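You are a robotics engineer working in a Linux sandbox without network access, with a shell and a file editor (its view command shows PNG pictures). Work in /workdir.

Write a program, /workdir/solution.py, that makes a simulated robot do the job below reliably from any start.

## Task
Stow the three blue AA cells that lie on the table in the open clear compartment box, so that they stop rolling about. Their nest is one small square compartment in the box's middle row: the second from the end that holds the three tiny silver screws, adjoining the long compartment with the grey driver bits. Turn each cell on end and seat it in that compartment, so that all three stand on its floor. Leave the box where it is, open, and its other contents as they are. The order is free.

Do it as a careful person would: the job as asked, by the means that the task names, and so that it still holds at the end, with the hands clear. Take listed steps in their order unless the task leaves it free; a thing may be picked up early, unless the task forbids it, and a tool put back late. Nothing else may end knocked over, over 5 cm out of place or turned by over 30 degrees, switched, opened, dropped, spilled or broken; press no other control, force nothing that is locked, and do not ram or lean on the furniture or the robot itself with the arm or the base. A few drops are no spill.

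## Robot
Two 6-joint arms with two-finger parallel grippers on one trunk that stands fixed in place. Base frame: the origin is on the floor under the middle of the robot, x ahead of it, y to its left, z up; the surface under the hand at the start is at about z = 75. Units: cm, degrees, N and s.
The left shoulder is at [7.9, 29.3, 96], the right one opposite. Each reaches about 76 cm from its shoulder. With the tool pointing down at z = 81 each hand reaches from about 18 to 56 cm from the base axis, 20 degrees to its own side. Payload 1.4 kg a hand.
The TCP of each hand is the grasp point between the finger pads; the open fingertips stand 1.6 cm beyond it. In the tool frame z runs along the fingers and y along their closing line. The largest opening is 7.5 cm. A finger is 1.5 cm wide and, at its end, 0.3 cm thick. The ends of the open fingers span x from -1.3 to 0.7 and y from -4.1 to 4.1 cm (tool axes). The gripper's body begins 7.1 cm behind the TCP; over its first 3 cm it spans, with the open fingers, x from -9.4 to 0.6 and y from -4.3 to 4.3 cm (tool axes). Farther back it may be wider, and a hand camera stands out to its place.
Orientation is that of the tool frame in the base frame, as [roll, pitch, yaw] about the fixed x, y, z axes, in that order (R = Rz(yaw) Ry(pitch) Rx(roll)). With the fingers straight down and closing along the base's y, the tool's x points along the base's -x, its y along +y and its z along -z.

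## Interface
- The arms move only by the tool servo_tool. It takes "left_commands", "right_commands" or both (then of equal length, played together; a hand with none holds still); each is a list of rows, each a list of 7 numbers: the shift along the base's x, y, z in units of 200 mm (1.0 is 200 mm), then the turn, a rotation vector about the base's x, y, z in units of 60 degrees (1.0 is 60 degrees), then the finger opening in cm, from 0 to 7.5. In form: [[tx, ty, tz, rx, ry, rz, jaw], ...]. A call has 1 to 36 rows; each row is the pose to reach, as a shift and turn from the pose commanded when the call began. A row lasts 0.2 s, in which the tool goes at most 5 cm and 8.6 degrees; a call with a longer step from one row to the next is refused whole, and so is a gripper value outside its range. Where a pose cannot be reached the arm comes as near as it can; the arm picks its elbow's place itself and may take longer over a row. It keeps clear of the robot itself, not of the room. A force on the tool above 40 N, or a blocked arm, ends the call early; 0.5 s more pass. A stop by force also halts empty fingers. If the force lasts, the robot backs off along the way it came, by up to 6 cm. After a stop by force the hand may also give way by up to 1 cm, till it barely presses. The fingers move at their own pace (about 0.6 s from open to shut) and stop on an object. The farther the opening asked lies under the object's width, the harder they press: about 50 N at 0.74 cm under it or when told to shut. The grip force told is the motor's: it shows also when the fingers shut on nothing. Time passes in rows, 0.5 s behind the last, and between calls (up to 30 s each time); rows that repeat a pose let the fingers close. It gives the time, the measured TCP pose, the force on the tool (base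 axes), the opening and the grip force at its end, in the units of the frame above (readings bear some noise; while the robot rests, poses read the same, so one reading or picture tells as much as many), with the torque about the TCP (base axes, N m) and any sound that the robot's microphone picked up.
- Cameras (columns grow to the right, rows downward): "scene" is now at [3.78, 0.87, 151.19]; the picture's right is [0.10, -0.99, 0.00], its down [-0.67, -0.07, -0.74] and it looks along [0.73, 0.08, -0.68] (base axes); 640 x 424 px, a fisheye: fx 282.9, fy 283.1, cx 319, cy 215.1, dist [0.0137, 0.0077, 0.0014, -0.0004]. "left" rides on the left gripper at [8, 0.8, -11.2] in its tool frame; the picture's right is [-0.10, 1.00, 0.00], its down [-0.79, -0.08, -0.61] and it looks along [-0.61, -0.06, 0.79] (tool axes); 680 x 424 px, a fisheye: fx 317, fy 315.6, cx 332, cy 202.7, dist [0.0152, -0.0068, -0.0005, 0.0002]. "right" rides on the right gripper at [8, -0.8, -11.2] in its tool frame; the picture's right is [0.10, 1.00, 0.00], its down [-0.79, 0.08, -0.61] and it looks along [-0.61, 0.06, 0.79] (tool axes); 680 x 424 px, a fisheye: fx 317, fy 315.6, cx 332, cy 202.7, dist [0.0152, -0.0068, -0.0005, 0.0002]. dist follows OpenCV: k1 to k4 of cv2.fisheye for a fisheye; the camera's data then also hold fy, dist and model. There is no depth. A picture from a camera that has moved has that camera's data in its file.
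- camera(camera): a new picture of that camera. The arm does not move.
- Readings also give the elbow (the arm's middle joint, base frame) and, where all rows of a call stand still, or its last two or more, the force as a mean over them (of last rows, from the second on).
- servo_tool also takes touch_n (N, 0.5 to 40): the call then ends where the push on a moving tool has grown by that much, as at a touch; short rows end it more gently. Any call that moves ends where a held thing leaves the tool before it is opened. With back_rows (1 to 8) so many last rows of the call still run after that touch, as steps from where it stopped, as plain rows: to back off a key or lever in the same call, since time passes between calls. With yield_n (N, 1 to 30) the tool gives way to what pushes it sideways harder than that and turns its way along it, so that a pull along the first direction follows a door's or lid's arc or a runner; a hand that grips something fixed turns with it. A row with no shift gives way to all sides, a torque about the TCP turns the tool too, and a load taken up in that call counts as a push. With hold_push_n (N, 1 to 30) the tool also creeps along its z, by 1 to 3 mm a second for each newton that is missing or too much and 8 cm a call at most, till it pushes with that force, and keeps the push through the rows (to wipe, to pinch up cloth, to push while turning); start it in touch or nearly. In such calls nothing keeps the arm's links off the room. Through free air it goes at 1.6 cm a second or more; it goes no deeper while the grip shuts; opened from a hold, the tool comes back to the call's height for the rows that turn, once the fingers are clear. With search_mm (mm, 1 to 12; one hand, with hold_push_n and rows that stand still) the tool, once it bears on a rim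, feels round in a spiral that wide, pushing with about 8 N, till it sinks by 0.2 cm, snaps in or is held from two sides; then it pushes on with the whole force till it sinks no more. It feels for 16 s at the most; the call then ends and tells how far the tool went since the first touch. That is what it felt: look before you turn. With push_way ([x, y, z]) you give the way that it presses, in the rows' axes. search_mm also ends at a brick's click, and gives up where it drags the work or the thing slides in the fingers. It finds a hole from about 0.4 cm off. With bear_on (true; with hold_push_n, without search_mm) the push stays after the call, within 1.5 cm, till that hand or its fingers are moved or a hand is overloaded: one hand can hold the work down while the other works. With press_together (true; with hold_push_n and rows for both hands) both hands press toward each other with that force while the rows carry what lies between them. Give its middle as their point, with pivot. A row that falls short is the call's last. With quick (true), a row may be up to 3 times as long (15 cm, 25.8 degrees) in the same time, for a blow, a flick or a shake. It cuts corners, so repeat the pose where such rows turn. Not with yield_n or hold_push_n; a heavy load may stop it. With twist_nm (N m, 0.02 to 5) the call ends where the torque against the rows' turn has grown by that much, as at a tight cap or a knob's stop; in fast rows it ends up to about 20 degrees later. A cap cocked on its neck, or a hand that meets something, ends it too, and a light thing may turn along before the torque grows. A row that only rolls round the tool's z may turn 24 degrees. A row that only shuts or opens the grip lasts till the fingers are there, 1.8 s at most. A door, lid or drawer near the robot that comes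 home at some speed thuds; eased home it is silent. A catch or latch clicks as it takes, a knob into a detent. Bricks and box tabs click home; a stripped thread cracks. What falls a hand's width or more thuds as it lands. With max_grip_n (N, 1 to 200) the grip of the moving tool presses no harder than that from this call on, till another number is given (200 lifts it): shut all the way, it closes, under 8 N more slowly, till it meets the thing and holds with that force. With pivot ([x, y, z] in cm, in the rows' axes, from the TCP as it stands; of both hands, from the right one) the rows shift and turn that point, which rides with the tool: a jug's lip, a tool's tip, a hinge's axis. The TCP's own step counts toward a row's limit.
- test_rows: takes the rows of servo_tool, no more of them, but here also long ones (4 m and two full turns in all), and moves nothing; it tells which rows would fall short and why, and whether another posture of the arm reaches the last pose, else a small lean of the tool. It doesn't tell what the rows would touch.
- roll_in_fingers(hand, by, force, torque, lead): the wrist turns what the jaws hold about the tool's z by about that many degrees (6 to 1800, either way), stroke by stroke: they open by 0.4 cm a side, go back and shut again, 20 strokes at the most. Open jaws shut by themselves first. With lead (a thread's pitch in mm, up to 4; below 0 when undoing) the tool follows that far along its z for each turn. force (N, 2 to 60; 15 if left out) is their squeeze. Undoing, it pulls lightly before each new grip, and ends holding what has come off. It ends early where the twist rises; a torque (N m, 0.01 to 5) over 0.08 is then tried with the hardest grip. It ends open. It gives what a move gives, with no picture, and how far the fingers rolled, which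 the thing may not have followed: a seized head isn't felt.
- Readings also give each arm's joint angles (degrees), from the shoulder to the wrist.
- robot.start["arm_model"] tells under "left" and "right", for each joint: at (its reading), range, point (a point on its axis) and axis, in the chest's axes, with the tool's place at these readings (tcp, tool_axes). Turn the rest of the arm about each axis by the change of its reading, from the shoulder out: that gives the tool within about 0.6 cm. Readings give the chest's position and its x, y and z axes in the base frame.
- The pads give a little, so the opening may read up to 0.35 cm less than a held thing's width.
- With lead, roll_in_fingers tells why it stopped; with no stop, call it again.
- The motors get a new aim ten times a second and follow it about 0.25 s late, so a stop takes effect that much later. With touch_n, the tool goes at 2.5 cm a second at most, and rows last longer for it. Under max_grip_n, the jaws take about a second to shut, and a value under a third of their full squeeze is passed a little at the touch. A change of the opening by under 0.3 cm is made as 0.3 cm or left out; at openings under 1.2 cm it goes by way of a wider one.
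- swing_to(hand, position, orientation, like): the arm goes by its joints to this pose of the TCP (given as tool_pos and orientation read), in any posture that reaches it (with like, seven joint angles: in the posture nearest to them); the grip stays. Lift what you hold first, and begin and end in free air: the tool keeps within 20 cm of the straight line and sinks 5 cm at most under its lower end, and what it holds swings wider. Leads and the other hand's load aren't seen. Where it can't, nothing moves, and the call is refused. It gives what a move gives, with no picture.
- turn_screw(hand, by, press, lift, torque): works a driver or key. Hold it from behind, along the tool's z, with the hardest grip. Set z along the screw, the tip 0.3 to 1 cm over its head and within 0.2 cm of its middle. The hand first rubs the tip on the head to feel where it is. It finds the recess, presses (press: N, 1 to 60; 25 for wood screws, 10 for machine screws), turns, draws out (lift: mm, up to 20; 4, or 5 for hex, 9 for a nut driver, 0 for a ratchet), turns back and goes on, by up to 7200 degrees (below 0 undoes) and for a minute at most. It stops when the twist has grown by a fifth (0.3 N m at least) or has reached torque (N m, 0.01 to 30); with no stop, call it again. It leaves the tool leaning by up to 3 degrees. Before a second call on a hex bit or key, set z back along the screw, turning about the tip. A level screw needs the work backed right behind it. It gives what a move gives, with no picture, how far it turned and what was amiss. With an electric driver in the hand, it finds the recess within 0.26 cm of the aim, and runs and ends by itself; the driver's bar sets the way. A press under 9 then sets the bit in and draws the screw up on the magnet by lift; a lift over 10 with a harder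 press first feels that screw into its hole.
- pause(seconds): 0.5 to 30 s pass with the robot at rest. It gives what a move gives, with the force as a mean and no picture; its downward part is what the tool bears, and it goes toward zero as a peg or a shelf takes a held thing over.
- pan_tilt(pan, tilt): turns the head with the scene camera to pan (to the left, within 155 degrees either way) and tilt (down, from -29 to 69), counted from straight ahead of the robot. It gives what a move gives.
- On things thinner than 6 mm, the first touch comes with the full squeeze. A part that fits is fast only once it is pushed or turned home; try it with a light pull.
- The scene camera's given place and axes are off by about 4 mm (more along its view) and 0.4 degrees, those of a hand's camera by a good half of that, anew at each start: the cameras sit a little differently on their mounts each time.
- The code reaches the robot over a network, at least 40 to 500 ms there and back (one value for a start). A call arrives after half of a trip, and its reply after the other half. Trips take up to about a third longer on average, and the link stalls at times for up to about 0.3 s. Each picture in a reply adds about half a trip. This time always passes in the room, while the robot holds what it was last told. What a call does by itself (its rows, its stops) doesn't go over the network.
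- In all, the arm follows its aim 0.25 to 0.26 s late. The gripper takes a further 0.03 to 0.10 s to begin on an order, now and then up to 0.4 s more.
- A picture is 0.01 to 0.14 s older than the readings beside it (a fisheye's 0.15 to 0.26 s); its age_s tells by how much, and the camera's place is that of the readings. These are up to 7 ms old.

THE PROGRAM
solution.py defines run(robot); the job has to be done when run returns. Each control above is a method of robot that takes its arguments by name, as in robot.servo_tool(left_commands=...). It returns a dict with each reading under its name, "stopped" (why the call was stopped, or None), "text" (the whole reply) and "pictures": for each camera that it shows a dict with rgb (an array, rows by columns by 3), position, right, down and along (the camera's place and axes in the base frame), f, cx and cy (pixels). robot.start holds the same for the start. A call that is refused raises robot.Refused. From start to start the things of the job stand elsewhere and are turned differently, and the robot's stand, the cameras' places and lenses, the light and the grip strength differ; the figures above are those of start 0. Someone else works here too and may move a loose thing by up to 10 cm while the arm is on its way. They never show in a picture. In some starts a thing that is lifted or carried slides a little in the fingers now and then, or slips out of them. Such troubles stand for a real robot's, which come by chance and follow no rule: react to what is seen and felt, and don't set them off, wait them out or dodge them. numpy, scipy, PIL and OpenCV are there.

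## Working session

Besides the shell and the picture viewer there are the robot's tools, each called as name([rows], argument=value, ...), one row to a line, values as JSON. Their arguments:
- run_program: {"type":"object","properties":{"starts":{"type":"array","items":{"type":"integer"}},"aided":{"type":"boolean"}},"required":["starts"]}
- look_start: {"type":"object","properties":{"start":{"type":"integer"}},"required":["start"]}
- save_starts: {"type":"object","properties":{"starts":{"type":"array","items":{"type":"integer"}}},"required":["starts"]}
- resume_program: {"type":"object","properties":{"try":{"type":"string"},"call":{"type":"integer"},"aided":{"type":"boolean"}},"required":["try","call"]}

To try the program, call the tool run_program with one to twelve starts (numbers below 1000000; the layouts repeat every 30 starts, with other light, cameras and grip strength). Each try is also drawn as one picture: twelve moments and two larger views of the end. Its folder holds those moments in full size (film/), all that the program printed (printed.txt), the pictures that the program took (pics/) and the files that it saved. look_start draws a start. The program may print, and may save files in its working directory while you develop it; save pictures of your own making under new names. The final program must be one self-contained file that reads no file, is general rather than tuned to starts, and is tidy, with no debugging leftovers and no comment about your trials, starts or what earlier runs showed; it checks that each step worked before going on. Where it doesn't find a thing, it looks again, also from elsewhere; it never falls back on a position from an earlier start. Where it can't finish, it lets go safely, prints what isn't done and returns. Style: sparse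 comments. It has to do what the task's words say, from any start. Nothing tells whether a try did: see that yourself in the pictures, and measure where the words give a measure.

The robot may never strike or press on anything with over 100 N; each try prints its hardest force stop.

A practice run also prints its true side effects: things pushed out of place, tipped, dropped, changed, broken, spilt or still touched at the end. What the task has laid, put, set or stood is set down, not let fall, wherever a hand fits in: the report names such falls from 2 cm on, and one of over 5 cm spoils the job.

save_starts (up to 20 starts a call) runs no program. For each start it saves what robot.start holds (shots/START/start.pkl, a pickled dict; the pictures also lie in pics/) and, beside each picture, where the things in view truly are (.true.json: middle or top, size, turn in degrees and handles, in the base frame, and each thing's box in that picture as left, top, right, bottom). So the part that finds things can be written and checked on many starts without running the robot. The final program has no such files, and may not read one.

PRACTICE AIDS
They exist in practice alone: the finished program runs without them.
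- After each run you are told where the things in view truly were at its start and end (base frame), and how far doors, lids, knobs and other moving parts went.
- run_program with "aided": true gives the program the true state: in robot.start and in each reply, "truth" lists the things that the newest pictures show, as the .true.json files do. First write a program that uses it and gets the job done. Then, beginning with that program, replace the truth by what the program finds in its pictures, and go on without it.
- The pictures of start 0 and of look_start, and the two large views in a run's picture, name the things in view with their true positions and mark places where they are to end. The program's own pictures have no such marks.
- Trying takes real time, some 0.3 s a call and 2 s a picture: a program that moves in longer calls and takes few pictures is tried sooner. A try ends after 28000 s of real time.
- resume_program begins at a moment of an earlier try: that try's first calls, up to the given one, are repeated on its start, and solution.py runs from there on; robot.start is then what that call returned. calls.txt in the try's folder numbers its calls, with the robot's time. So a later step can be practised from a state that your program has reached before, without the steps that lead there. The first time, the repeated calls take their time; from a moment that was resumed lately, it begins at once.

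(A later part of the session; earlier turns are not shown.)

```bash
cd /workdir && cat src/c_task.py
```

```text
SLANT = 43
# Where the cells are to stand in the nest, and the hand's yaw for each.
SLOTS = (((-1.05, -1.0), 0), ((1.0, -1.0), 0), ((0.0, 0.9), 90))
# Free places on the table, in the box's frame.
LAY_SITES = [(-4, -23), (-4, -30), (3, -26)] + [(-12.9, y) for y in (4, 8, 0, 12, -4, 16, -8)]
STAND_SITES = [(0, -19.5), (-6, -20), (-6, -27), (-11, -23), (1, -28), (-8, -34)]
# Ways to pinch a lying cell, the plainest first: opening, twist, skew, tilt, station.
GRASPS = sorted([*product((3.6, 2.8), (0, 180), (0, 14, -14), (0, 10, 20, 30, 42), (0, 1.2, -1.2)),
                 *product([6.8], (90, -90), [0], (0, 15, 30, 42), [0])],
                key=lambda g: 2 * abs(g[0] - 3.6) + abs(g[2]) / 4 + g[3] / 10 + 2 * abs(g[4]))
SEARCH_SITES = [(-3, -22), (-14, -8), (-14, 8), (-3, 22), (-8, -36), (9, -28), (-8, 36), (9, 28)]
CALIBRATION_VIEWS = ((0, 10), (50, 0), (-50, 0), (-30, 40), (80, -25), (35, 40), (-80, -30), (0, -15))


def hand_spheres(opening, side):
    """Centres and radii that cover the hand; the first ten are the fingers' ends."""
    w = opening / 2
    fingers = [(0.2, 0.15, 1.2, 0.4), (0.3, 0.25, 0, 0.4), (-1.2, 0.25, 0, 0.4), (0.4, 0.4, -1.2, 0.4), (-2.6, 0.4, -1.2, 0.4),
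               (0.2, 0.7, -2.6, 0.5), (-3.8, 0.7, -2.6, 0.5), (0, 1, -4, 0.6), (-2.5, 1, -4, 0.6), (-5, 1, -4, 0.6)]
    pairs = [(x, w + y, z, r) for x, y, z, r in fingers]
    pairs += [(0, max(w + 2.3, 3.8), -7, 0.8), (-4.5, max(w + 2.3, 3.8), -7.5, 0.8), (-9, 3.9, -7.4, 0.5)]
    return np.array([(x, s * y, z, r) for x, y, z, r in pairs for s in (1, -1)] +
                    [(8.5, 0.8 * side, -11.9, 2.5), (4, 0, -12, 2), (-4.4, 0, -14, 4), (-4.4, 0, -19, 4.5)])


def attitude(R):
    """Yaw and tilt of hand axes."""
    yaw = bearing(R[:, 1]) - 90
    return yaw, np.degrees(np.arctan2(R[:, 2] @ heading(yaw), -R[2, 2]))


def lying_grasp(cell, twist, tilt, station=0.0):
    """Hand pose that pinches a lying cell this far from its middle, the fingertips almost on the table."""
    yaw = bearing(-cell.a) + twist
    R, back = tool(yaw, tilt), 0.35 + tilt / 80 if abs(twist) == 90 else 0.8 * (1 - tilt / 45)
    return level(cell.p + station * cell.a - back * heading(yaw), TABLE + 0.15) - R @ TIP, R


def slant_grasp(cell):
    return lying_grasp(cell, 0, SLANT, 0.8)


def top_grasp(cell, yaw, tilt):
    R = tool(yaw, tilt)
    return cell.p + (HALF - 1.05) * UP - 0.35 * heading(yaw) - R @ TIP, R


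def in_hand(cell, p, R):
    """The cell in the axes of the hand at p, R, once the jaws have centred it."""
    a = cell.a @ R
    return Cell((cell.p - p) @ R * [1, 0, 1], a * ([0, 1, 0] if abs(a[1]) > 0.8 else [1, 0, 1]))


def hand_over(held, spot, bottom, yaw, tilt):
    """Hand pose that holds the cell over a spot with its lowest point at the given height."""
    R = tool(yaw, tilt)
    rise = abs((R @ held.a)[2])
    return level(spot, bottom + HALF * rise + RADIUS * np.sqrt(max(0, 1 - rise ** 2))) - R @ held.p, R


def upright_tilt(held):
    return np.degrees(np.arctan2(-held.a[0], -held.a[2]))


def refit_held(view, p, R, gripped):
    """The cell in the hand at p, R; since it was gripped it may have slid, or swung about the pads."""
    pads = gripped.p + BLUE[1] * gripped.a

    def build(x):
        a = rot([0, x[3], 0]) @ gripped.a
        return [Cell(p + R @ (pads + (x[2] - BLUE[1]) * a + [x[0], x[1], 0]), R @ a)]

    cell = fit_cells(view, build, np.array([0.02, 0.08, 0.3, 3]))[0]
    return Cell((cell.p - p) @ R * [1, 0.5, 1], cell.a @ R, cell.misfit)


class Job:
    def __init__(self, robot):
        self.robot, self.left, self.right = robot, Arm(robot, 'left'), Arm(robot, 'right')
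        self.box, self.box_sure, self.parked, self.surveys = None, False, set(), 0
        self.loose, self.seated, self.setbacks = [], [], []

    # Keeping clear

    def clear(self, arm, p, R, opening, skip=None, margin=0.0):
        spheres = hand_spheres(opening, arm.side)
        at, r = spheres[:, :3] @ R.T + p, spheres[:, 3] + margin
        x, y, _ = self.box.local(at).T
        floor = np.where(x > 12, TABLE + 3, TABLE + 0.8)
        floor[:10] = TABLE - 1
        floor[self.box.gap(at) < r + 0.35] = RIM + 0.5
        # Stay high by the robot's chest and beyond the working area.
        floor[(at[:, 0] - r < 17) | ((x > 5) & (y + r > 39))] = 91
        spines = [cell.spine() for cell in self.loose + self.seated if cell is not skip]
        return (at[:, 2] - r > floor).all() and all(
            (np.linalg.norm(at[:, None] - spine, axis=2) > r[:, None] + RADIUS + 0.4).all() for spine in spines)

    def feasible(self, arm, p, R, opening, skip=None):
        """Joint angles for a pose that is free and can be reached from above, or None."""
        if self.clear(arm, p, R, opening, skip) and self.clear(arm, p + 4 * UP, R, opening, skip):
            q = arm.solve(p, R, margin=6)
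            if q is not None and arm.solve(p + 4 * UP, R, q, margin=5) is not None:
                return q
        return None

    def travel(self, arm, p, R, opening):
        """Bring an empty hand to a pose by way of free air."""
        self.park(self.left if arm is self.right else self.right)
        goal, (p0, R0) = arm.solve(p, R, margin=0), arm.pose()
        if goal is None:
            raise Trouble(f'the {arm.name} arm cannot reach {np.round(p, 1)}')
        for height in (0, 82, 86, 90, 95):
            ends = []
            for q, at, axes in ((arm.q, p0, R0), (goal, p, R)):
                lift, inwards = max(0, height - at[2]), unit(level(arm.shoulder - at, 0))
                lines = (arm.line(at + lift * (UP + k * inwards), axes, start=q) for k in (0, 0.4, 1))
                ends.append([q] + (next(filter(None, lines), []) if lift else []))
            middle = arm.sweep(ends[0][-1], ends[1][-1])
            if all(self.clear(arm, *arm.pose(q), WIDE, margin=1.0) and arm.pose(q)[0][2] > TABLE + 4 for q in middle):
                break
        self.parked.discard(arm)
        arm.jaw = opening
        path = [arm.q] + ends[0][1:] + middle + ends[1][::-1][1:]
        arm.follow(path[1:-1] + [0.4 * path[-2] + 0.6 * goal, 0.1 * path[-2] + 0.9 * goal, goal], rest=1)

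    def park(self, arm):
        if arm not in self.parked:
            p = arm.pose()[0]
            if p[2] < 88:
                arm.rise(89 - p[2], 2.5)
            q = arm.solve(np.array([27, 42 * arm.side, 97.0]), tool(0, 0))
            arm.jaw = WIDE
            arm.follow(arm.sweep(arm.q, q))
            arm.swing(q)
            self.parked.add(arm)

    def carry_path(self, arm, held, start, spot, yaw, tilt, skip):
        """Joint poses that take a held cell low round the box to a spot, or None."""
        p0, R0 = arm.pose(start)
        source, (yaw0, tilt0) = p0 + R0 @ held.p, attitude(R0)
        twists = [wrap(y - bearing(at - arm.shoulder)) for y, at in ((yaw0, source), (yaw, spot))]
        corners = self.box.world([(-12.9, 17, 0), (-12.9, -17, 0)])
        room = min(3.3, self.box.gap(source), self.box.gap(spot)) - 0.2
        for via in ([], [0], [1], [0, 1], [1, 0]):
            route = np.array([source, *corners[via], spot])[:, :2]
            marks = np.r_[0, np.cumsum(np.linalg.norm(np.diff(route, axis=0), axis=1) + 1e-3)]

            def along(t):
                return np.array([np.interp(t * marks[-1], marks, c) for c in route.T] + [0])

            if all(self.box.gap(along(t)) > room for t in np.linspace(0, 1, 40)):
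                break
        count = int(marks[-1] / 2 + (abs(twists[1] - twists[0]) + abs(tilt - tilt0)) / 6) + 2
        # The wrist can only lean back once it has arrived and turned sideways.
        arrival, tilts = (0.7, (tilt0, 20, 20, tilt)) if tilt < 0 else (1, [tilt] * 4)
        for bottom in (TABLE + 2.0, TABLE + 4.6):
            for going, turning in (((0, 1), (0, 1)), ((0, 0.6), (0.5, 1)), ((0.5, 1), (0, 0.6))):
                q, path = start, []
                for t in np.linspace(0, 1, count):
                    at = along(np.interp(t / arrival, going, (0, 1)))
                    facing = bearing(at - arm.shoulder) + np.interp(t / arrival, turning, twists)
                    p, R = hand_over(held, at, bottom, facing, np.interp(t, (0, 0.25, 0.65, 1), tilts))
                    new = arm.solve(p, R, q, margin=1) if self.clear(arm, p, R, 1.5, skip) else None
                    if new is None:
                        break
                    q, path = new, path + (arm.sweep(q, new) if path else arm.line(p, R, 0.6, q) or [new])
                else:
                    return path
        return None

    # Looking

    def survey(self):
        """Find the box and the loose cells with the head camera, turning it differently each time."""
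        self.park(self.left)
        self.park(self.right)
        pan, tilt = ((0, 60), (0, 52), (15, 56), (-15, 56))[self.surveys % 4]
        self.surveys += 1
        self.robot.pan_tilt(pan=pan, tilt=tilt)
        self.robot.pause(seconds=0.5)
        view = View(self.robot.camera(camera='scene')['pictures']['scene'])
        box, score = find_box(view)
        if score < 0.45:
            raise Trouble('the box was not found')
        if not self.box_sure or apart(box.p, self.box.p) > 2 or abs(box.yaw - self.box.yaw) > 6:
            self.seated = [Cell(box.world(self.box.local(cell.p))) for cell in self.seated]
            self.box, self.box_sure, self.left.fixes, self.right.fixes = box, True, [], []
        patches = []
        for blob in blue_blobs(view, 90, 0.15, 0.4):
            patch = view.ground(blob, TABLE + RADIUS) + self.box.p - box.p
            near = [other for other in patches if apart(other.mean(0), patch.mean(0)) < 3.5]
            patches = [other for other in patches if not any(other is one for one in near)] + [np.vstack([patch] + near)]
        # A standing cell shows little blue from above, so its place is kept for a closer look.
        self.loose = [Cell(cell.p, misfit=None) for cell in self.loose if cell.lean < 45]
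        for patch in patches:
            spot = patch.mean(0)
            if self.on_table(spot) and all(apart(spot, cell.p) > 2.5 for cell in self.loose):
                self.loose.append(Cell(spot, heading(bearing(np.linalg.svd(patch - spot)[2][0])), misfit=None))
        self.loose.sort(key=lambda cell: (sum(apart(cell.p, spot) < 4 for spot in self.setbacks), cell.lean > 45,
                                          apart(cell.p, self.box.world([-12, -20, 0]))))

    def on_table(self, spot):
        x, y, _ = self.box.local(spot)
        return self.box.gap(spot) > 0 and spot[0] > 18 and abs(y) < 50 and x < (9 if abs(y) < 13.5 else 26)

    def search(self):
        """Go round the box with the hand cameras until a cell shows."""
        for x, y in SEARCH_SITES:
            self.loose = [Cell(self.box.world([x, y, TABLE + RADIUS]), heading(0), misfit=None)]
            with suppress(Trouble):
                return self.inspect(self.loose[0])
        self.loose = []
        raise Trouble('no further cell was found on the table')

    def ready(self, arm):
        """Unless it is done, look at the box from several postures and fit the arm's errors."""
        if arm.fixes:
            return
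        views = []
        for twist, tilt in CALIBRATION_VIEWS[:8 if arm is self.right else 5]:
            target = self.box.world([-2, 4 * arm.side, RIM])
            outwards = unit(level(target - arm.shoulder, 0))
            R = tool(bearing(outwards) + twist * arm.side, tilt)
            for back in range(0, 22, 3):
                p = target - back * outwards - R @ (arm.mount + 24 * np.array([-0.36, 0, 0.93]))
                if arm.solve(p, R, margin=6) is not None and self.clear(arm, p, R, WIDE, margin=2.5):
                    self.travel(arm, p, R, WIDE)
                    views.append(arm.look())
                    arm.note_fingertips(views[-1])
                    break
        for cm, degrees in ((1.0, 3), (0.3, 0.6)):
            arm.fixes = [fix for fix in (arm.sight(view, self.box, cm, degrees) for view in views) if fix[4] > 0.5]
            arm.calibrate()
        arm.fixes = [fix for fix in arm.fixes if np.linalg.norm(fix[1] - arm.camera_pose(fix[0])[0]) < 0.6]
        if len(arm.fixes) < max(3, 0.6 * len(views)):
            arm.fixes, arm.error, self.box_sure = [], ERROR_MEAN.copy(), False
            raise Trouble(f'the {arm.name} camera does not make out the box')

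    def look(self, arm, on_box=False):
        """A hand picture whose pose is set right against the box wherever that shows well."""
        view = arm.look()
        fix = arm.sight(view, self.box, 0.3, 0.5)
        if fix[4] > (0.6 if on_box else 0.68) and np.linalg.norm(fix[1] - view.p) < 1.2 and np.linalg.norm(turn(fix[2] @ view.R.T)) < 2:
            arm.fixes.append(fix)
            arm.calibrate(trust_last=True)
            view.p, view.R = arm.camera_pose(view.q)
        elif on_box:
            self.box_sure = False
            raise Trouble('the box is not where it was')
        return view

    def observe(self, arm, cell):
        """Update a loose cell from a hand picture. Returns how far off it was."""
        view = self.look(arm)
        others = [other for other in self.loose + self.seated if other is not cell]
        spots = [(view.ground(blob, TABLE + 1).mean(0), blob) for blob in blue_blobs(view, np.linalg.norm(view.p - cell.p))]
        for spot, blob in sorted(spots, key=lambda s: apart(s[0], cell.p)):
            if apart(spot, cell.p) > 14 or any(apart(spot, other.p) < min(3, apart(spot, cell.p)) for other in others):
                continue
            fits = read_cell(view, blob)
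            agree = [(fit.lean < 45) == (cell.lean < 45) and apart(fit.p, cell.p) < 1.4 for fit in fits]
            costs = [fit.misfit - 0.1 * same for fit, same in zip(fits, agree)]
            found = fits[np.argmin(costs)]
            if found.misfit < 0.35 and self.on_table(found.p):
                break
        else:
            self.loose.remove(cell)
            raise Trouble('the cell is not where it was')
        off = apart(found.p, cell.p) + 6 * np.linalg.norm(np.cross(found.a, cell.a))
        if found.lean < 45:
            found.evidence = float(agree[1])
        elif cell.misfit is not None and off < 3.5:
            evidence = found.evidence + np.sign(found.a @ cell.a) * cell.evidence
            if evidence < 0:
                found.p, found.a = found.p + sum(BLUE) * found.a, -found.a
            found.evidence = abs(evidence)
        elif costs[1] - costs[0] < 0.08:
            found.evidence = 0.0
        off += 10 * (found.a @ cell.a < 0)
        cell.p, cell.a, cell.misfit, cell.evidence, cell.seen_by = found.p, found.a, found.misfit, found.evidence, arm
        cell.doubted = cell.doubted and off < 0.7
        return off

    def viewpoint(self, arm, cell, twist):
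        """A hand pose that shows the cell from obliquely above, or None."""
        yaw = bearing(cell.p - arm.shoulder) + twist
        for tilt in (10, 5, 20, 30, 40):
            R = tool(yaw, tilt)
            p = cell.p - R @ arm.mount - 22 * tool(yaw, max(30, tilt + 12))[:, 2]
            if arm.solve(p, R, margin=4) is not None and self.clear(arm, p, R, WIDE, margin=0.5):
                return p, R
        return None

    def inspect(self, cell, arm=None):
        """Look at a cell, if need be from several sides, until it is clear how it lies or stands."""
        if arm is None:
            arm = self.right if apart(cell.p, self.right.shoulder) < 52 or self.box.local(cell.p)[1] < 0 else self.left
        self.ready(arm)
        for twist in (0, 45, -45):
            pose, expected = self.viewpoint(arm, cell, twist), cell.p
            if pose:
                self.travel(arm, *pose, WIDE)
                self.observe(arm, cell)
                if apart(expected, cell.p) < 4 and cell.evidence > 0.9:
                    return
        if cell.seen_by is not arm:
            raise Trouble('a cell is out of reach')

    # Handling

    def take(self, arm, cell, grasp, opening=3.6):
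        """Grip a cell in the pose that grasp gives. Returns it in the hand's axes, or None if it has moved."""
        hover = (2.8 if cell.lean < 45 else 3.5) * UP
        for _ in range(3):
            p, R = grasp(cell)
            if np.linalg.norm(arm.pose()[0] - p - hover) > 4 or np.linalg.norm(turn(arm.pose()[1] @ R.T)) > 30:
                self.travel(arm, p + hover, R, opening)
            else:
                arm.jaw = opening
                arm.move(p + hover, R, step=1.0)
            if attitude(R)[1] > 35:
                # So low a view can only confirm; a doubt is settled by a look from above.
                cell.doubted = not (shows(self.look(arm), cell) or cell.doubted)
                off = 10 * cell.doubted
            else:
                off = self.observe(arm, cell)
            if off > 3.5:
                return None
            if off < 1.0:
                break
        p, R = grasp(cell)
        arm.move(p + 0.6 * hover, R, step=0.6, within=0.25)
        arm.move(p, R, step=0.5)
        arm.settle(arm.solve(p, R, arm.q, margin=0), 0.15, 0.65)
        held = in_hand(cell, *arm.pose())
        arm.grip(0)
        if abs(arm.opening + 0.1 - 2 * (HALF if abs(held.a[1]) > 0.8 else RADIUS)) > 0.35:
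            arm.grip(opening)
            raise Trouble('the jaws missed the cell')
        return held

    def set_down(self, arm, cell, held, spot, yaw, tilt):
        """Carry the held cell to a spot on the table and let go of it there."""
        path = self.carry_path(arm, held, arm.q, spot, yaw, tilt, cell)
        if path is None:
            raise Trouble('there is no way to carry the cell')
        arm.follow(path)
        if not arm.holding():
            raise Trouble('the cell slipped out')
        arm.touch_down(*hand_over(held, spot, TABLE, yaw, tilt))
        p, R = arm.pose()
        arm.grip(max(4.5, arm.opening + 1.9))
        cell.a = UP if tilt < 0 else heading(bearing(R @ held.a))
        cell.p, cell.seen_by = level(p + R @ held.p, TABLE + (HALF if tilt < 0 else RADIUS)), None
        arm.rise(4.5)

    def free_spots(self, sites, cell):
        spots = [self.box.world([x, y, TABLE + RADIUS]) for x, y in sites]
        return [s for s in spots if all(other is cell or apart(other.p, s) > 7 for other in self.loose)]

    def plan_stand(self, cell):
        """Spot, yaw and tilt at which the right hand can stand this lying cell, or None."""
        arm, (p, R) = self.right, slant_grasp(cell)
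        q, held = self.feasible(arm, p, R, 3.6, cell), in_hand(cell, p, R)
        for spot in self.free_spots(STAND_SITES, cell) if q is not None else []:
            for yaw in (-90, -105, -75, 90, 105):
                goal = spot, yaw, upright_tilt(held)
                if (self.feasible(arm, *hand_over(held, spot, TABLE, *goal[1:]), 4.5, cell) is not None
                        and self.carry_path(arm, held, q, *goal, cell)):
                    return goal
        return None

    def plan_relay(self, cell):
        """Arm, grasp, opening and goal that lay the cell where the right hand can stand it, or else nearer to that."""
        places = [(spot, yaw) for spot in self.free_spots(LAY_SITES, cell) for yaw in sorted(range(-135, 225, 15), key=lambda y: abs(y - 45))]
        good = [(spot, yaw) for spot, yaw in places
                if self.feasible(self.right, *slant_grasp(Cell(spot, -heading(yaw))), 5.0, cell) is not None]
        for targets in (good, [(spot, yaw) for spot, yaw in places if apart(spot, cell.p) > 3 and yaw % 45 == 0]):
            for (opening, twist, skew, tilt, station), arm in product(GRASPS, (self.right, self.left)):
                grasp = partial(lying_grasp, twist=twist + skew, tilt=tilt, station=station)
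                q, held = self.feasible(arm, *grasp(cell), opening, cell), in_hand(cell, *grasp(cell))
                for spot, yaw in targets if q is not None else []:
                    goal = spot, yaw + twist, tilt
                    if (self.feasible(arm, *hand_over(held, spot, TABLE, *goal[1:]), max(opening, 4.5), cell) is not None
                            and self.carry_path(arm, held, q, *goal, cell)):
                        return arm, grasp, opening, goal
        return None

    def plan_seat(self):
        """Entry point, final place, yaw and tilt that leave most room for the next cell and the fingers."""
        axis = np.arange(-1.1, 1.11, 0.05)
        grid = np.stack(np.meshgrid(axis, axis), -1).reshape(-1, 2)
        others = [self.box.local(cell.p)[:2] - NEST for cell in self.seated]
        room = np.min([(NEST_HALF - np.abs(grid)).min(1) - RADIUS] +
                      [np.linalg.norm(grid - other, axis=1) - 2 * RADIUS for other in others], axis=0)
        slot, wish = SLOTS[len(others)]
        options = []
        for yaw, tilt in product(range(-60, 111, 10), (20, 26, 32)):
            fingers, behind = np.full(len(grid), 9.0), 0.3 + np.tan(np.radians(tilt))
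            for other in others:
                ahead, aside = (other - grid) @ heading(yaw)[:2], np.abs((other - grid) @ heading(yaw + 90)[:2])
                fingers = np.minimum(fingers, np.hypot(ahead - np.clip(ahead, -behind, 1.65), aside - np.clip(aside, 0.65, 1.45)) - RADIUS)
            value = 10 * np.minimum(np.minimum(room + 0.1, fingers), 0.36) - np.linalg.norm(grid - slot, axis=1)
            best = grid[value.argmax()]
            entry = grid[(np.minimum(room, 0.75) - 0.1 * np.linalg.norm(grid - best, axis=1)).argmax()]
            entry, place = (self.box.world([*(NEST + at), FLOOR + HALF]) for at in (entry, best))
            p, R = top_grasp(Cell(place), yaw + self.box.yaw, tilt)
            low, high = (self.right.solve(p + z * UP, R, margin=6) for z in (0, 6))
            if low is not None and high is not None:
                merit = value.max() - abs(yaw - wish) / 100 - tilt / 30 - max(0, 66 - high[2]) / 12
                options.append((merit, (entry, place, yaw + self.box.yaw, tilt)))
        if not options:
            raise Trouble('the compartment is out of reach')
        return max(options, key=lambda option: option[0])[1]

    def seat(self, cell):
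        arm = self.right
        self.ready(arm)
        entry, place, yaw, tilt = self.plan_seat()
        ways = sorted(range(-120, 121, 10), key=abs)
        way = next((way for way in ways if self.feasible(arm, *top_grasp(cell, way, tilt), 3.6, cell) is not None), None)
        if way is None:
            raise Trouble('the standing cell is out of reach')
        held = gripped = self.take(arm, cell, partial(top_grasp, yaw=way, tilt=tilt))
        if held is None:
            return
        over = FLOOR + 2 * HALF + 0.7 if self.seated else RIM + 0.8

        def pose(spot, bottom):
            return hand_over(held, spot, bottom, yaw, upright_tilt(held))

        def checked(on_box):
            found = refit_held(self.look(arm, on_box), *arm.pose(), gripped)
            if not arm.holding() or found.misfit > 0.5:
                raise Trouble('the cell has slipped')
            return found

        lift = 5.9 if any(other.lean < 45 for other in self.loose if other is not cell) else 2
        arm.rise(lift, 0.6)
        arm.move(*pose(self.box.world([NEST[0], -BOX_HALF[1] - 3, 0]), max(TABLE + lift, RIM + 0.8)), step=1.0)
        held = checked(False)
        arm.move(*pose(entry - 4 * self.box.R[:, 1], over), step=1.2)
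        for _ in range(6):
            arm.move(*pose(entry, over), step=1.0, within=0.15)
            held = checked(True)
            if apart(arm.pose()[0], pose(entry, over)[0]) < 0.22 and arm.creep(*pose(entry, RIM - 1.5)):
                break
        else:
            raise Trouble('the cell does not go into the compartment')
        self.look(arm, on_box=True)
        arm.move(*pose(place, FLOOR + 1.5), step=0.3, within=0.12)
        self.look(arm, on_box=True)
        if arm.touch_down(*pose(place, FLOOR)) > 0.8:
            raise Trouble('the cell does not reach the floor')
        p, R = arm.pose()
        arm.grip(1.9)
        self.loose.remove(cell)
        self.seated.append(Cell(level(p + R @ held.p, FLOOR + HALF)))
        arm.rise(2.2, 0.4)
        arm.jaw = WIDE
        arm.rise(3)
        self.verify(self.look(arm, on_box=True))

    def verify(self, view):
        for cell in self.seated:
            cell.p, cell.misfit = find_top(view, cell.p, 0.5)

    def advance(self, cell):
        """Bring a cell one step nearer to its nest."""
        if cell.lean < 45 and cell.misfit is not None:
            return self.seat(cell)
        self.inspect(cell)
        goal = cell.lean > 45 and self.plan_stand(cell)
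        if goal and cell.seen_by is not self.right:
            self.inspect(cell, self.right)
            goal = cell.lean > 45 and self.plan_stand(cell)
        if cell.lean > 45:
            plan = (self.right, slant_grasp, 3.6, goal) if goal else self.plan_relay(cell)
            if plan is None:
                raise Trouble('no hand can take the cell')
            arm, grasp, opening, goal = plan
            self.ready(arm)
            held = self.take(arm, cell, grasp, opening)
            if held:
                self.set_down(arm, cell, held, *goal)

    def put_back(self, arm):
        """Take a held cell back along the way it came."""
        trail = arm.trail[:np.argmin([np.abs(q - arm.q).max() for q in arm.trail]) + 1]
        p, R = arm.pose(trail[0])
        arm.follow([q for q in trail[::-1] if np.linalg.norm(arm.pose(q)[0] - p) > 1.2] or [arm.q])
        arm.touch_down(p, R)

    def let_go(self):
        for arm in (self.left, self.right):
            steps = [self.put_back] if arm.holding() else []
            steps += [lambda arm: arm.grip(max(arm.jaw, arm.opening + 1)), lambda arm: arm.rise(2.5, 0.5)] if arm.jaw == 0 else []
            for step in steps + [self.park]:
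                with suppress(Trouble, self.robot.Refused):
                    step(arm)

    def work(self):
        while len(self.seated) < 3 and len(self.setbacks) < 6:
            cell = None
            try:
                self.survey()
                if not self.loose:
                    self.search()
                cell = self.loose[0]
                for _ in range(8):
                    self.advance(cell)
                    if cell not in self.loose:
                        break
                else:
                    raise Trouble('the cell does not get to its nest')
            except (Trouble, self.robot.Refused) as trouble:
                print('Setback:', trouble)
                self.setbacks.append(cell.p if cell else np.zeros(3))
                self.let_go()


def run(robot):
    job = Job(robot)
    job.work()
    job.let_go()
```

```bash
cd /workdir && cat src/z_debug.py && cat sm.py st.py show.py calls.py && ls runs | tail -30 && ls runs/019_start5 runs/019_start5/pics | head -80
```

```text
# ---------------- debug harness ----------------
import pickle as _pk, traceback as _tb, time as _tm
_L = {'log': [], 'txt': [], 'truth': None, 'n': 0, 't': 0, 'calls': []}
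np.set_printoptions(suppress=True, precision=2, linewidth=200)
def _say(*a): _L['txt'].append('[%d %.0fs] ' % (_L['n'], _L['t']) + ' '.join(str(x) for x in a))
class _Rb:
    def __init__(s, r): s._r = r; s.start = r.start; s.Refused = r.Refused; s._tr(r.start)
    def _tr(s, rep):
        t = rep.get('truth')
        if t:
            t = t['things'] if isinstance(t, dict) else t
            _L['truth'] = [x for x in t if x['name'] in ('aa battery', 'compartment box')]
    def __getattr__(s, n):
        f = getattr(s._r, n)
        def g(**k):
            rep = f(**k); _L['n'] += 1; _L['t'] = rep.get('time_s', _L['t']); s._tr(rep)
            if n == 'camera':
                pic = dict(rep['pictures'][k['camera']]); pic['rgb'] = cv2.imencode('.png', pic['rgb'])[1]
                _L['log'].append({'n': _L['n'], 'cam': k['camera'], 'pic': pic, 'truth': _L['truth']})
            elif rep.get('stopped') or 'reach' in rep.get('text', '') or 'sound' in rep.get('text', '').lower():
                _say('REPLY', rep.get('stopped'), [l for l in rep['text'].split('\n') if 'reach' in l or 'sound' in l.lower()])
            return rep
        return g
def _off():
    b = [t for t in _L['truth'] or [] if t['name'] == 'compartment box']
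    if b: _L['off'] = np.array(b[0]['centre']) * [1, 1, 0], b[0]['yaw'] - 90
    return _L.get('off')
def _true(p):
    o = _off(); job = _L['job']
    if not o: return ''
    fr = Box(o[0][0], o[0][1], o[1]); T = [t for t in _L['truth'] if t['name'] == 'aa battery']
    if not T: return ''
    w = fr.world(job.box.local(p)); t = min(T, key=lambda t: np.linalg.norm(w - t['centre']))
    return 'err %s yaw %s tilt %s' % (w - t['centre'], t['yaw'], t['tilt'])
def _wrap(cls, name, after=None, before=None):
    f = getattr(cls, name)
    def g(s, *a, **k):
        if before: before(s, *a)
        r = f(s, *a, **k)
        if after: after(s, r, *a)
        return r
    setattr(cls, name, g)
def _desc(c): return 'loc %s yaw %.0f lean %.0f mis %.2f ev %.1f' % (_L['job'].box.local(c.p), bearing(-c.a), c.lean, c.misfit or 0, c.evidence)
def _mark(s, view): _L['log'][-1].update(p=view.p, R=view.R, tool=s.pose(view.q), box=_L['job'].box.__dict__, q=view.q)
_wrap(Arm, 'look', lambda s, r: _mark(s, r))
_wrap(Arm, 'send', lambda s, r, c: _L['calls'].append((_L['n'], s.name, len(c), s.command.copy(), s.motor.copy(), s.pose(), s.opening)))
_wrap(Arm, 'grip', lambda s, r, o: _say('grip', o, s.opening, 'tip', _L['job'].box.local(s.pose()[0] + s.pose()[1] @ TIP)))
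_wrap(Arm, 'touch_down', lambda s, r, p, R: _say('down', s.pose()[0] - p))
_wrap(Job, 'survey', lambda s, r: _say('survey', s.box.p, s.box.yaw, [s.box.local(c.p)[:2] for c in s.loose]))
_wrap(Job, 'ready', lambda s, r, arm: _L.pop('cal') and _say('cal', arm.name, np.array([f[4] for f in arm.fixes]), arm.mount_shift, len(arm.tips)), lambda s, arm: _L.update(cal=not arm.fixes))
def _obs(s, r, arm, c): _say('obs', arm.name[0], 'off %.1f' % r, _desc(c), _true(c.p)); _L['log'][-1]['cells'] = [(c.p, c.a)]
_wrap(Job, 'observe', _obs)
_wrap(Arm, 'sight', lambda s, r, *a: _L.update(sight=r))
def _fix(s, r, arm, *a):
    _say('  fix %.2f' % _L['sight'][4], r.p - _L['log'][-1]['p'], turn(r.R @ _L['log'][-1]['R'].T)); _mark(arm, r)
_wrap(Job, 'look', _fix)
_refit = refit_held
def refit_held(view, p, R, g):
    r = _refit(view, p, R, g); c = Cell(p + R @ r.p, R @ r.a, r.misfit)
    _say('held', r.p, 'd', r.p - g.p, 'tilt %.1f' % upright_tilt(r), _desc(c), _true(c.p)); _L['log'][-1]['cells'] = [(c.p, c.a)]
    return r
def _ver(s, r, *a):
    for c, o in zip(s.seated, _L['old']): _say('seated', s.box.local(c.p)[:2] - NEST, 'moved', (c.p - o)[:2], 'score %.2f' % c.misfit, _true(c.p))
    _L['log'][-1]['cells'] = [(c.p, c.a) for c in s.seated]; _L['log'][-1]['verify'] = _L['old']
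_wrap(Job, 'verify', _ver, lambda s, *a: _L.update(old=[c.p for c in s.seated]))
_wrap(Job, 'set_down', before=lambda s, arm, c, h, spot, yaw, tilt: _say('carry', arm.name[0], s.box.local(spot), 'yaw %.0f tilt %.0f' % (yaw, tilt), 'held', h.p))
_wrap(Job, 'plan_seat', lambda s, r: _say('plan', s.box.local(r[0])[:2] - NEST, s.box.local(r[1])[:2] - NEST, r[2:]))
_wrap(Arm, 'creep', lambda s, r, p, R: _say('creep' if r else 'NOTE creep blocked', s.pose()[0] - p, 'J3 %.0f' % s.q[2]))
_wrap(Job, '__init__', lambda s, r, rb: _L.update(job=s))
_run, _print = run, print
def print(*a): _say('PRINT', *a); _print(*a)
def run(robot):
    t0 = _tm.process_time()
    try: _run(_Rb(robot))
    except Exception: _say(_tb.format_exc()); _print(_tb.format_exc()[-600:])
    _print('seated', len(_L['job'].seated)); _say('end cpu %.0f' % (_tm.process_time() - t0))
    open('dbg.txt', 'w').write('\n'.join(_L['txt']) + '\n'); _pk.dump({k: _L[k] for k in ('log', 'calls')}, open('log.pkl', 'wb'))
# summary of runs: python3 sm.py 017
import glob,sys,re
for d in sorted(glob.glob(f'/workdir/runs/{sys.argv[1]}*'),key=lambda d:int(d.split('start')[1])):
    try: T=open(d+'/dbg.txt').read().split('\n')
    except OSError: print(d,'no dbg');continue
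    print(d.split('/')[-1],T[-2])
    for l in T:
        m=re.search(r'obs . off ([\d.]+)',l)
        if 'PRINT' in l or 'REPLY' in l or 'Error' in l or 'NOTE' in l: print('   ',l[:170])
    S=[l for l in T if '] seated' in l]
    if S:
        last=S[-1].split(']')[0]
        for l in S:
            if l.startswith(last): print('   ',l[:150])
import glob,sys,re,numpy as np,pickle
np.set_printoptions(suppress=True,precision=2,linewidth=200)
H=[];D=[];F=[];O=[];C=[]
num=lambda s:[float(x) for x in s.split()]
for d in sorted(sum([glob.glob(f'/workdir/runs/{a}*') for a in sys.argv[1:]],[])):
    try: T=open(d+'/dbg.txt').read().split('\n')
    except OSError: continue
    n=d.split('/')[-1];carry=None
    for l in T:
        m=re.search(r'held \[.*?\] d \[(.*?)\] tilt ([\d.-]+).* mis ([\d.]+)(?:.* err \[(.*?)\] yaw \S+ tilt (\S+))?',l)
        if m:
            H.append(num(m[1])+[float(m[3])]+(num(m[4])+[float(m[5])] if m[4] else [np.nan]*4))
            if abs(H[-1][2])>.35 or abs(H[-1][7]-90)>4 or H[-1][3]>.3: print(n,l[:150])
        m=re.search(r'obs . off ([\d.]+).* lean (\d+) mis ([\d.]+) ev ([\d.]+)(?: err \[(.*?)\] yaw (\S+))?',l)
        if m:
            O.append([float(m[2]),float(m[3])]+(num(m[5]) if m[5] else [np.nan]*3))
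            if float(m[1])>3.5 and not 10<float(m[1])<13.5 or O[-1][1]>.22 or np.hypot(*O[-1][2:4])>.6: print(n,l[:150])
        m=re.search(r'carry (.) .*tilt (\S+)',l)
        if m: carry=(m[1],float(m[2])<0)
        m=re.search(r'down \[(.*?)\]',l)
        if m: D.append(num(m[1])+[2 if carry is None else carry[1]]);carry=None
        m=re.search(r'creep \[(.*?)\] J3 (\d+)',l)
        if m: C.append(num(m[1])+[float(m[2])])
        if 'carry' in l and 'tilt -47' not in l and re.search(r'tilt -',l): print(n,l)
P=lambda A:np.nanpercentile(np.array(A,float),[0,5,50,95,100],axis=0)
print('held d,mis,err,tilt\n',P(H));O=np.array(O);print('obs lying\n',P(O[O[:,0]>45]),'\nstanding\n',P(O[O[:,0]<45]));D=np.array(D)
for k,nm in enumerate(('lay','stand','seat')): print(nm,P(D[D[:,3]==k][:,:3]).T.round(2).tolist())
if C: print('creep',P(C).T.round(2).tolist())
# show.py RUN idx... : overlay fitted cells on logged pictures
import pickle,sys
exec(open('/workdir/clean.py').read())
from mont import mont
def load(run): 
    import glob
    return pickle.load(open(glob.glob(f'/workdir/runs/{run}*/log.pkl')[0],'rb'))['log']
def view_of(e):
    pic=dict(e['pic']);pic['rgb']=cv2.imdecode(pic['rgb'],1);v=View(pic)
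    if 'p' in e: v.p,v.R=e['p'],e['R']
    return v
def draw(e,zoom=1,crop=None,box=False):
    v=view_of(e);im=v.rgb.astype(np.uint8)
    if crop: x0,y0,x1,y1=crop
    else: x0,y0,x1,y1=0,0,*v.size
    im=cv2.resize(im[y0:y1,x0:x1],None,fx=zoom,fy=zoom,interpolation=cv2.INTER_CUBIC)
    def pt(P): return tuple(np.round((v.project(P)+.5-[x0,y0])*zoom-.5).astype(int).tolist())
    for p,a in e.get('cells',[]):
        u=unit(np.cross(a,[.3,.2,1]));w=np.cross(a,u)
        for s,col in((HALF,(255,0,0)),(-HALF,(0,255,0))):
            for t in np.arange(0,6.28,.3): cv2.circle(im,pt(p+s*a+RADIUS*(np.cos(t)*u+np.sin(t)*w)),0 if zoom<2 else 1,col,-1)
    if box and 'box' in e:
        for P in Box(*e['box']['p'][:2],e['box']['yaw']).rims()[0]: cv2.circle(im,pt(P),0,(255,0,255),-1)
    cv2.putText(im,'%d %s'%(e['n'],e['cam']),(4,16),0,.55,(255,0,0),2)
    return im
if __name__=='__main__':
    import argparse
    ap=argparse.ArgumentParser();ap.add_argument('run');ap.add_argument('n',type=int,nargs='*');ap.add_argument('-z',type=float,default=1);ap.add_argument('-c',type=int,nargs=4);ap.add_argument('-b',action='store_true');ap.add_argument('-k',type=int,default=2)
    a=ap.parse_args();L=load(a.run)
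    if not a.n: print([(e['n'],e['cam'][0]) for e in L]);sys.exit()
    ims=[draw(e,a.z,a.c,a.b) for e in L if e['n'] in a.n]
    h=max(i.shape[0] for i in ims);w=max(i.shape[1] for i in ims);k=min(a.k,len(ims));out=np.zeros((-(-len(ims)//k)*h,k*w,3),np.uint8)
    for j,i in enumerate(ims): out[j//k*h:j//k*h+i.shape[0],j%k*w:j%k*w+i.shape[1]]=i
    cv2.imwrite('/tmp/v.png',out[...,::-1])
import pickle,sys,glob,numpy as np
np.set_printoptions(suppress=True,precision=1,linewidth=200)
C=pickle.load(open(glob.glob(f'/workdir/runs/{sys.argv[1]}*/log.pkl')[0],'rb'))['calls']
for n,name,k,cmd,mot,(p,R),o in C:
    if int(sys.argv[2])<=n<=int(sys.argv[3]): print(n,name[0],k,'cmd',cmd,'cmd-mot',cmd-mot,'p',p.round(2),o)
011_start6
012_start6
013_start6
014_start6
015_start0
015_start2
015_start6
015_start8
016_start1
016_start10
016_start11
016_start3
016_start4
016_start5
016_start7
016_start9
017_start1
017_start3
018_start10
018_start11
018_start4
018_start5
018_start7
018_start9
019_start12
019_start13
019_start14
019_start15
019_start5
019_start9
runs/019_start5:
calls.txt
dbg.txt
film
film.png
log.pkl
pics
printed.txt
solution.py

runs/019_start5/pics:
000_left.json
000_left.png
000_right.json
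000_right.png
000_scene.json
000_scene.png
008_scene.json
008_scene.png
011_right.json
011_right.png
013_right.json
013_right.png
016_right.json
016_right.png
018_right.json
018_right.png
021_right.json
021_right.png
023_right.json
023_right.png
026_right.json
026_right.png
028_right.json
028_right.png
031_right.json
031_right.png
033_right.json
033_right.png
056_right.json
056_right.png
065_right.json
065_right.png
069_right.json
069_right.png
075_right.json
075_right.png
079_right.json
079_right.png
091_right.json
091_right.png
099_scene.json
099_scene.png
101_left.json
101_left.png
104_left.json
104_left.png
106_left.json
106_left.png
109_left.json
109_left.png
111_left.json
111_left.png
114_left.json
114_left.png
116_left.json
116_left.png
138_left.json
138_left.png
144_right.json
144_right.png
146_right.json
146_right.png
162_right.json
162_right.png
170_right.json
170_right.png
173_right.json
173_right.png
175_right.json
```

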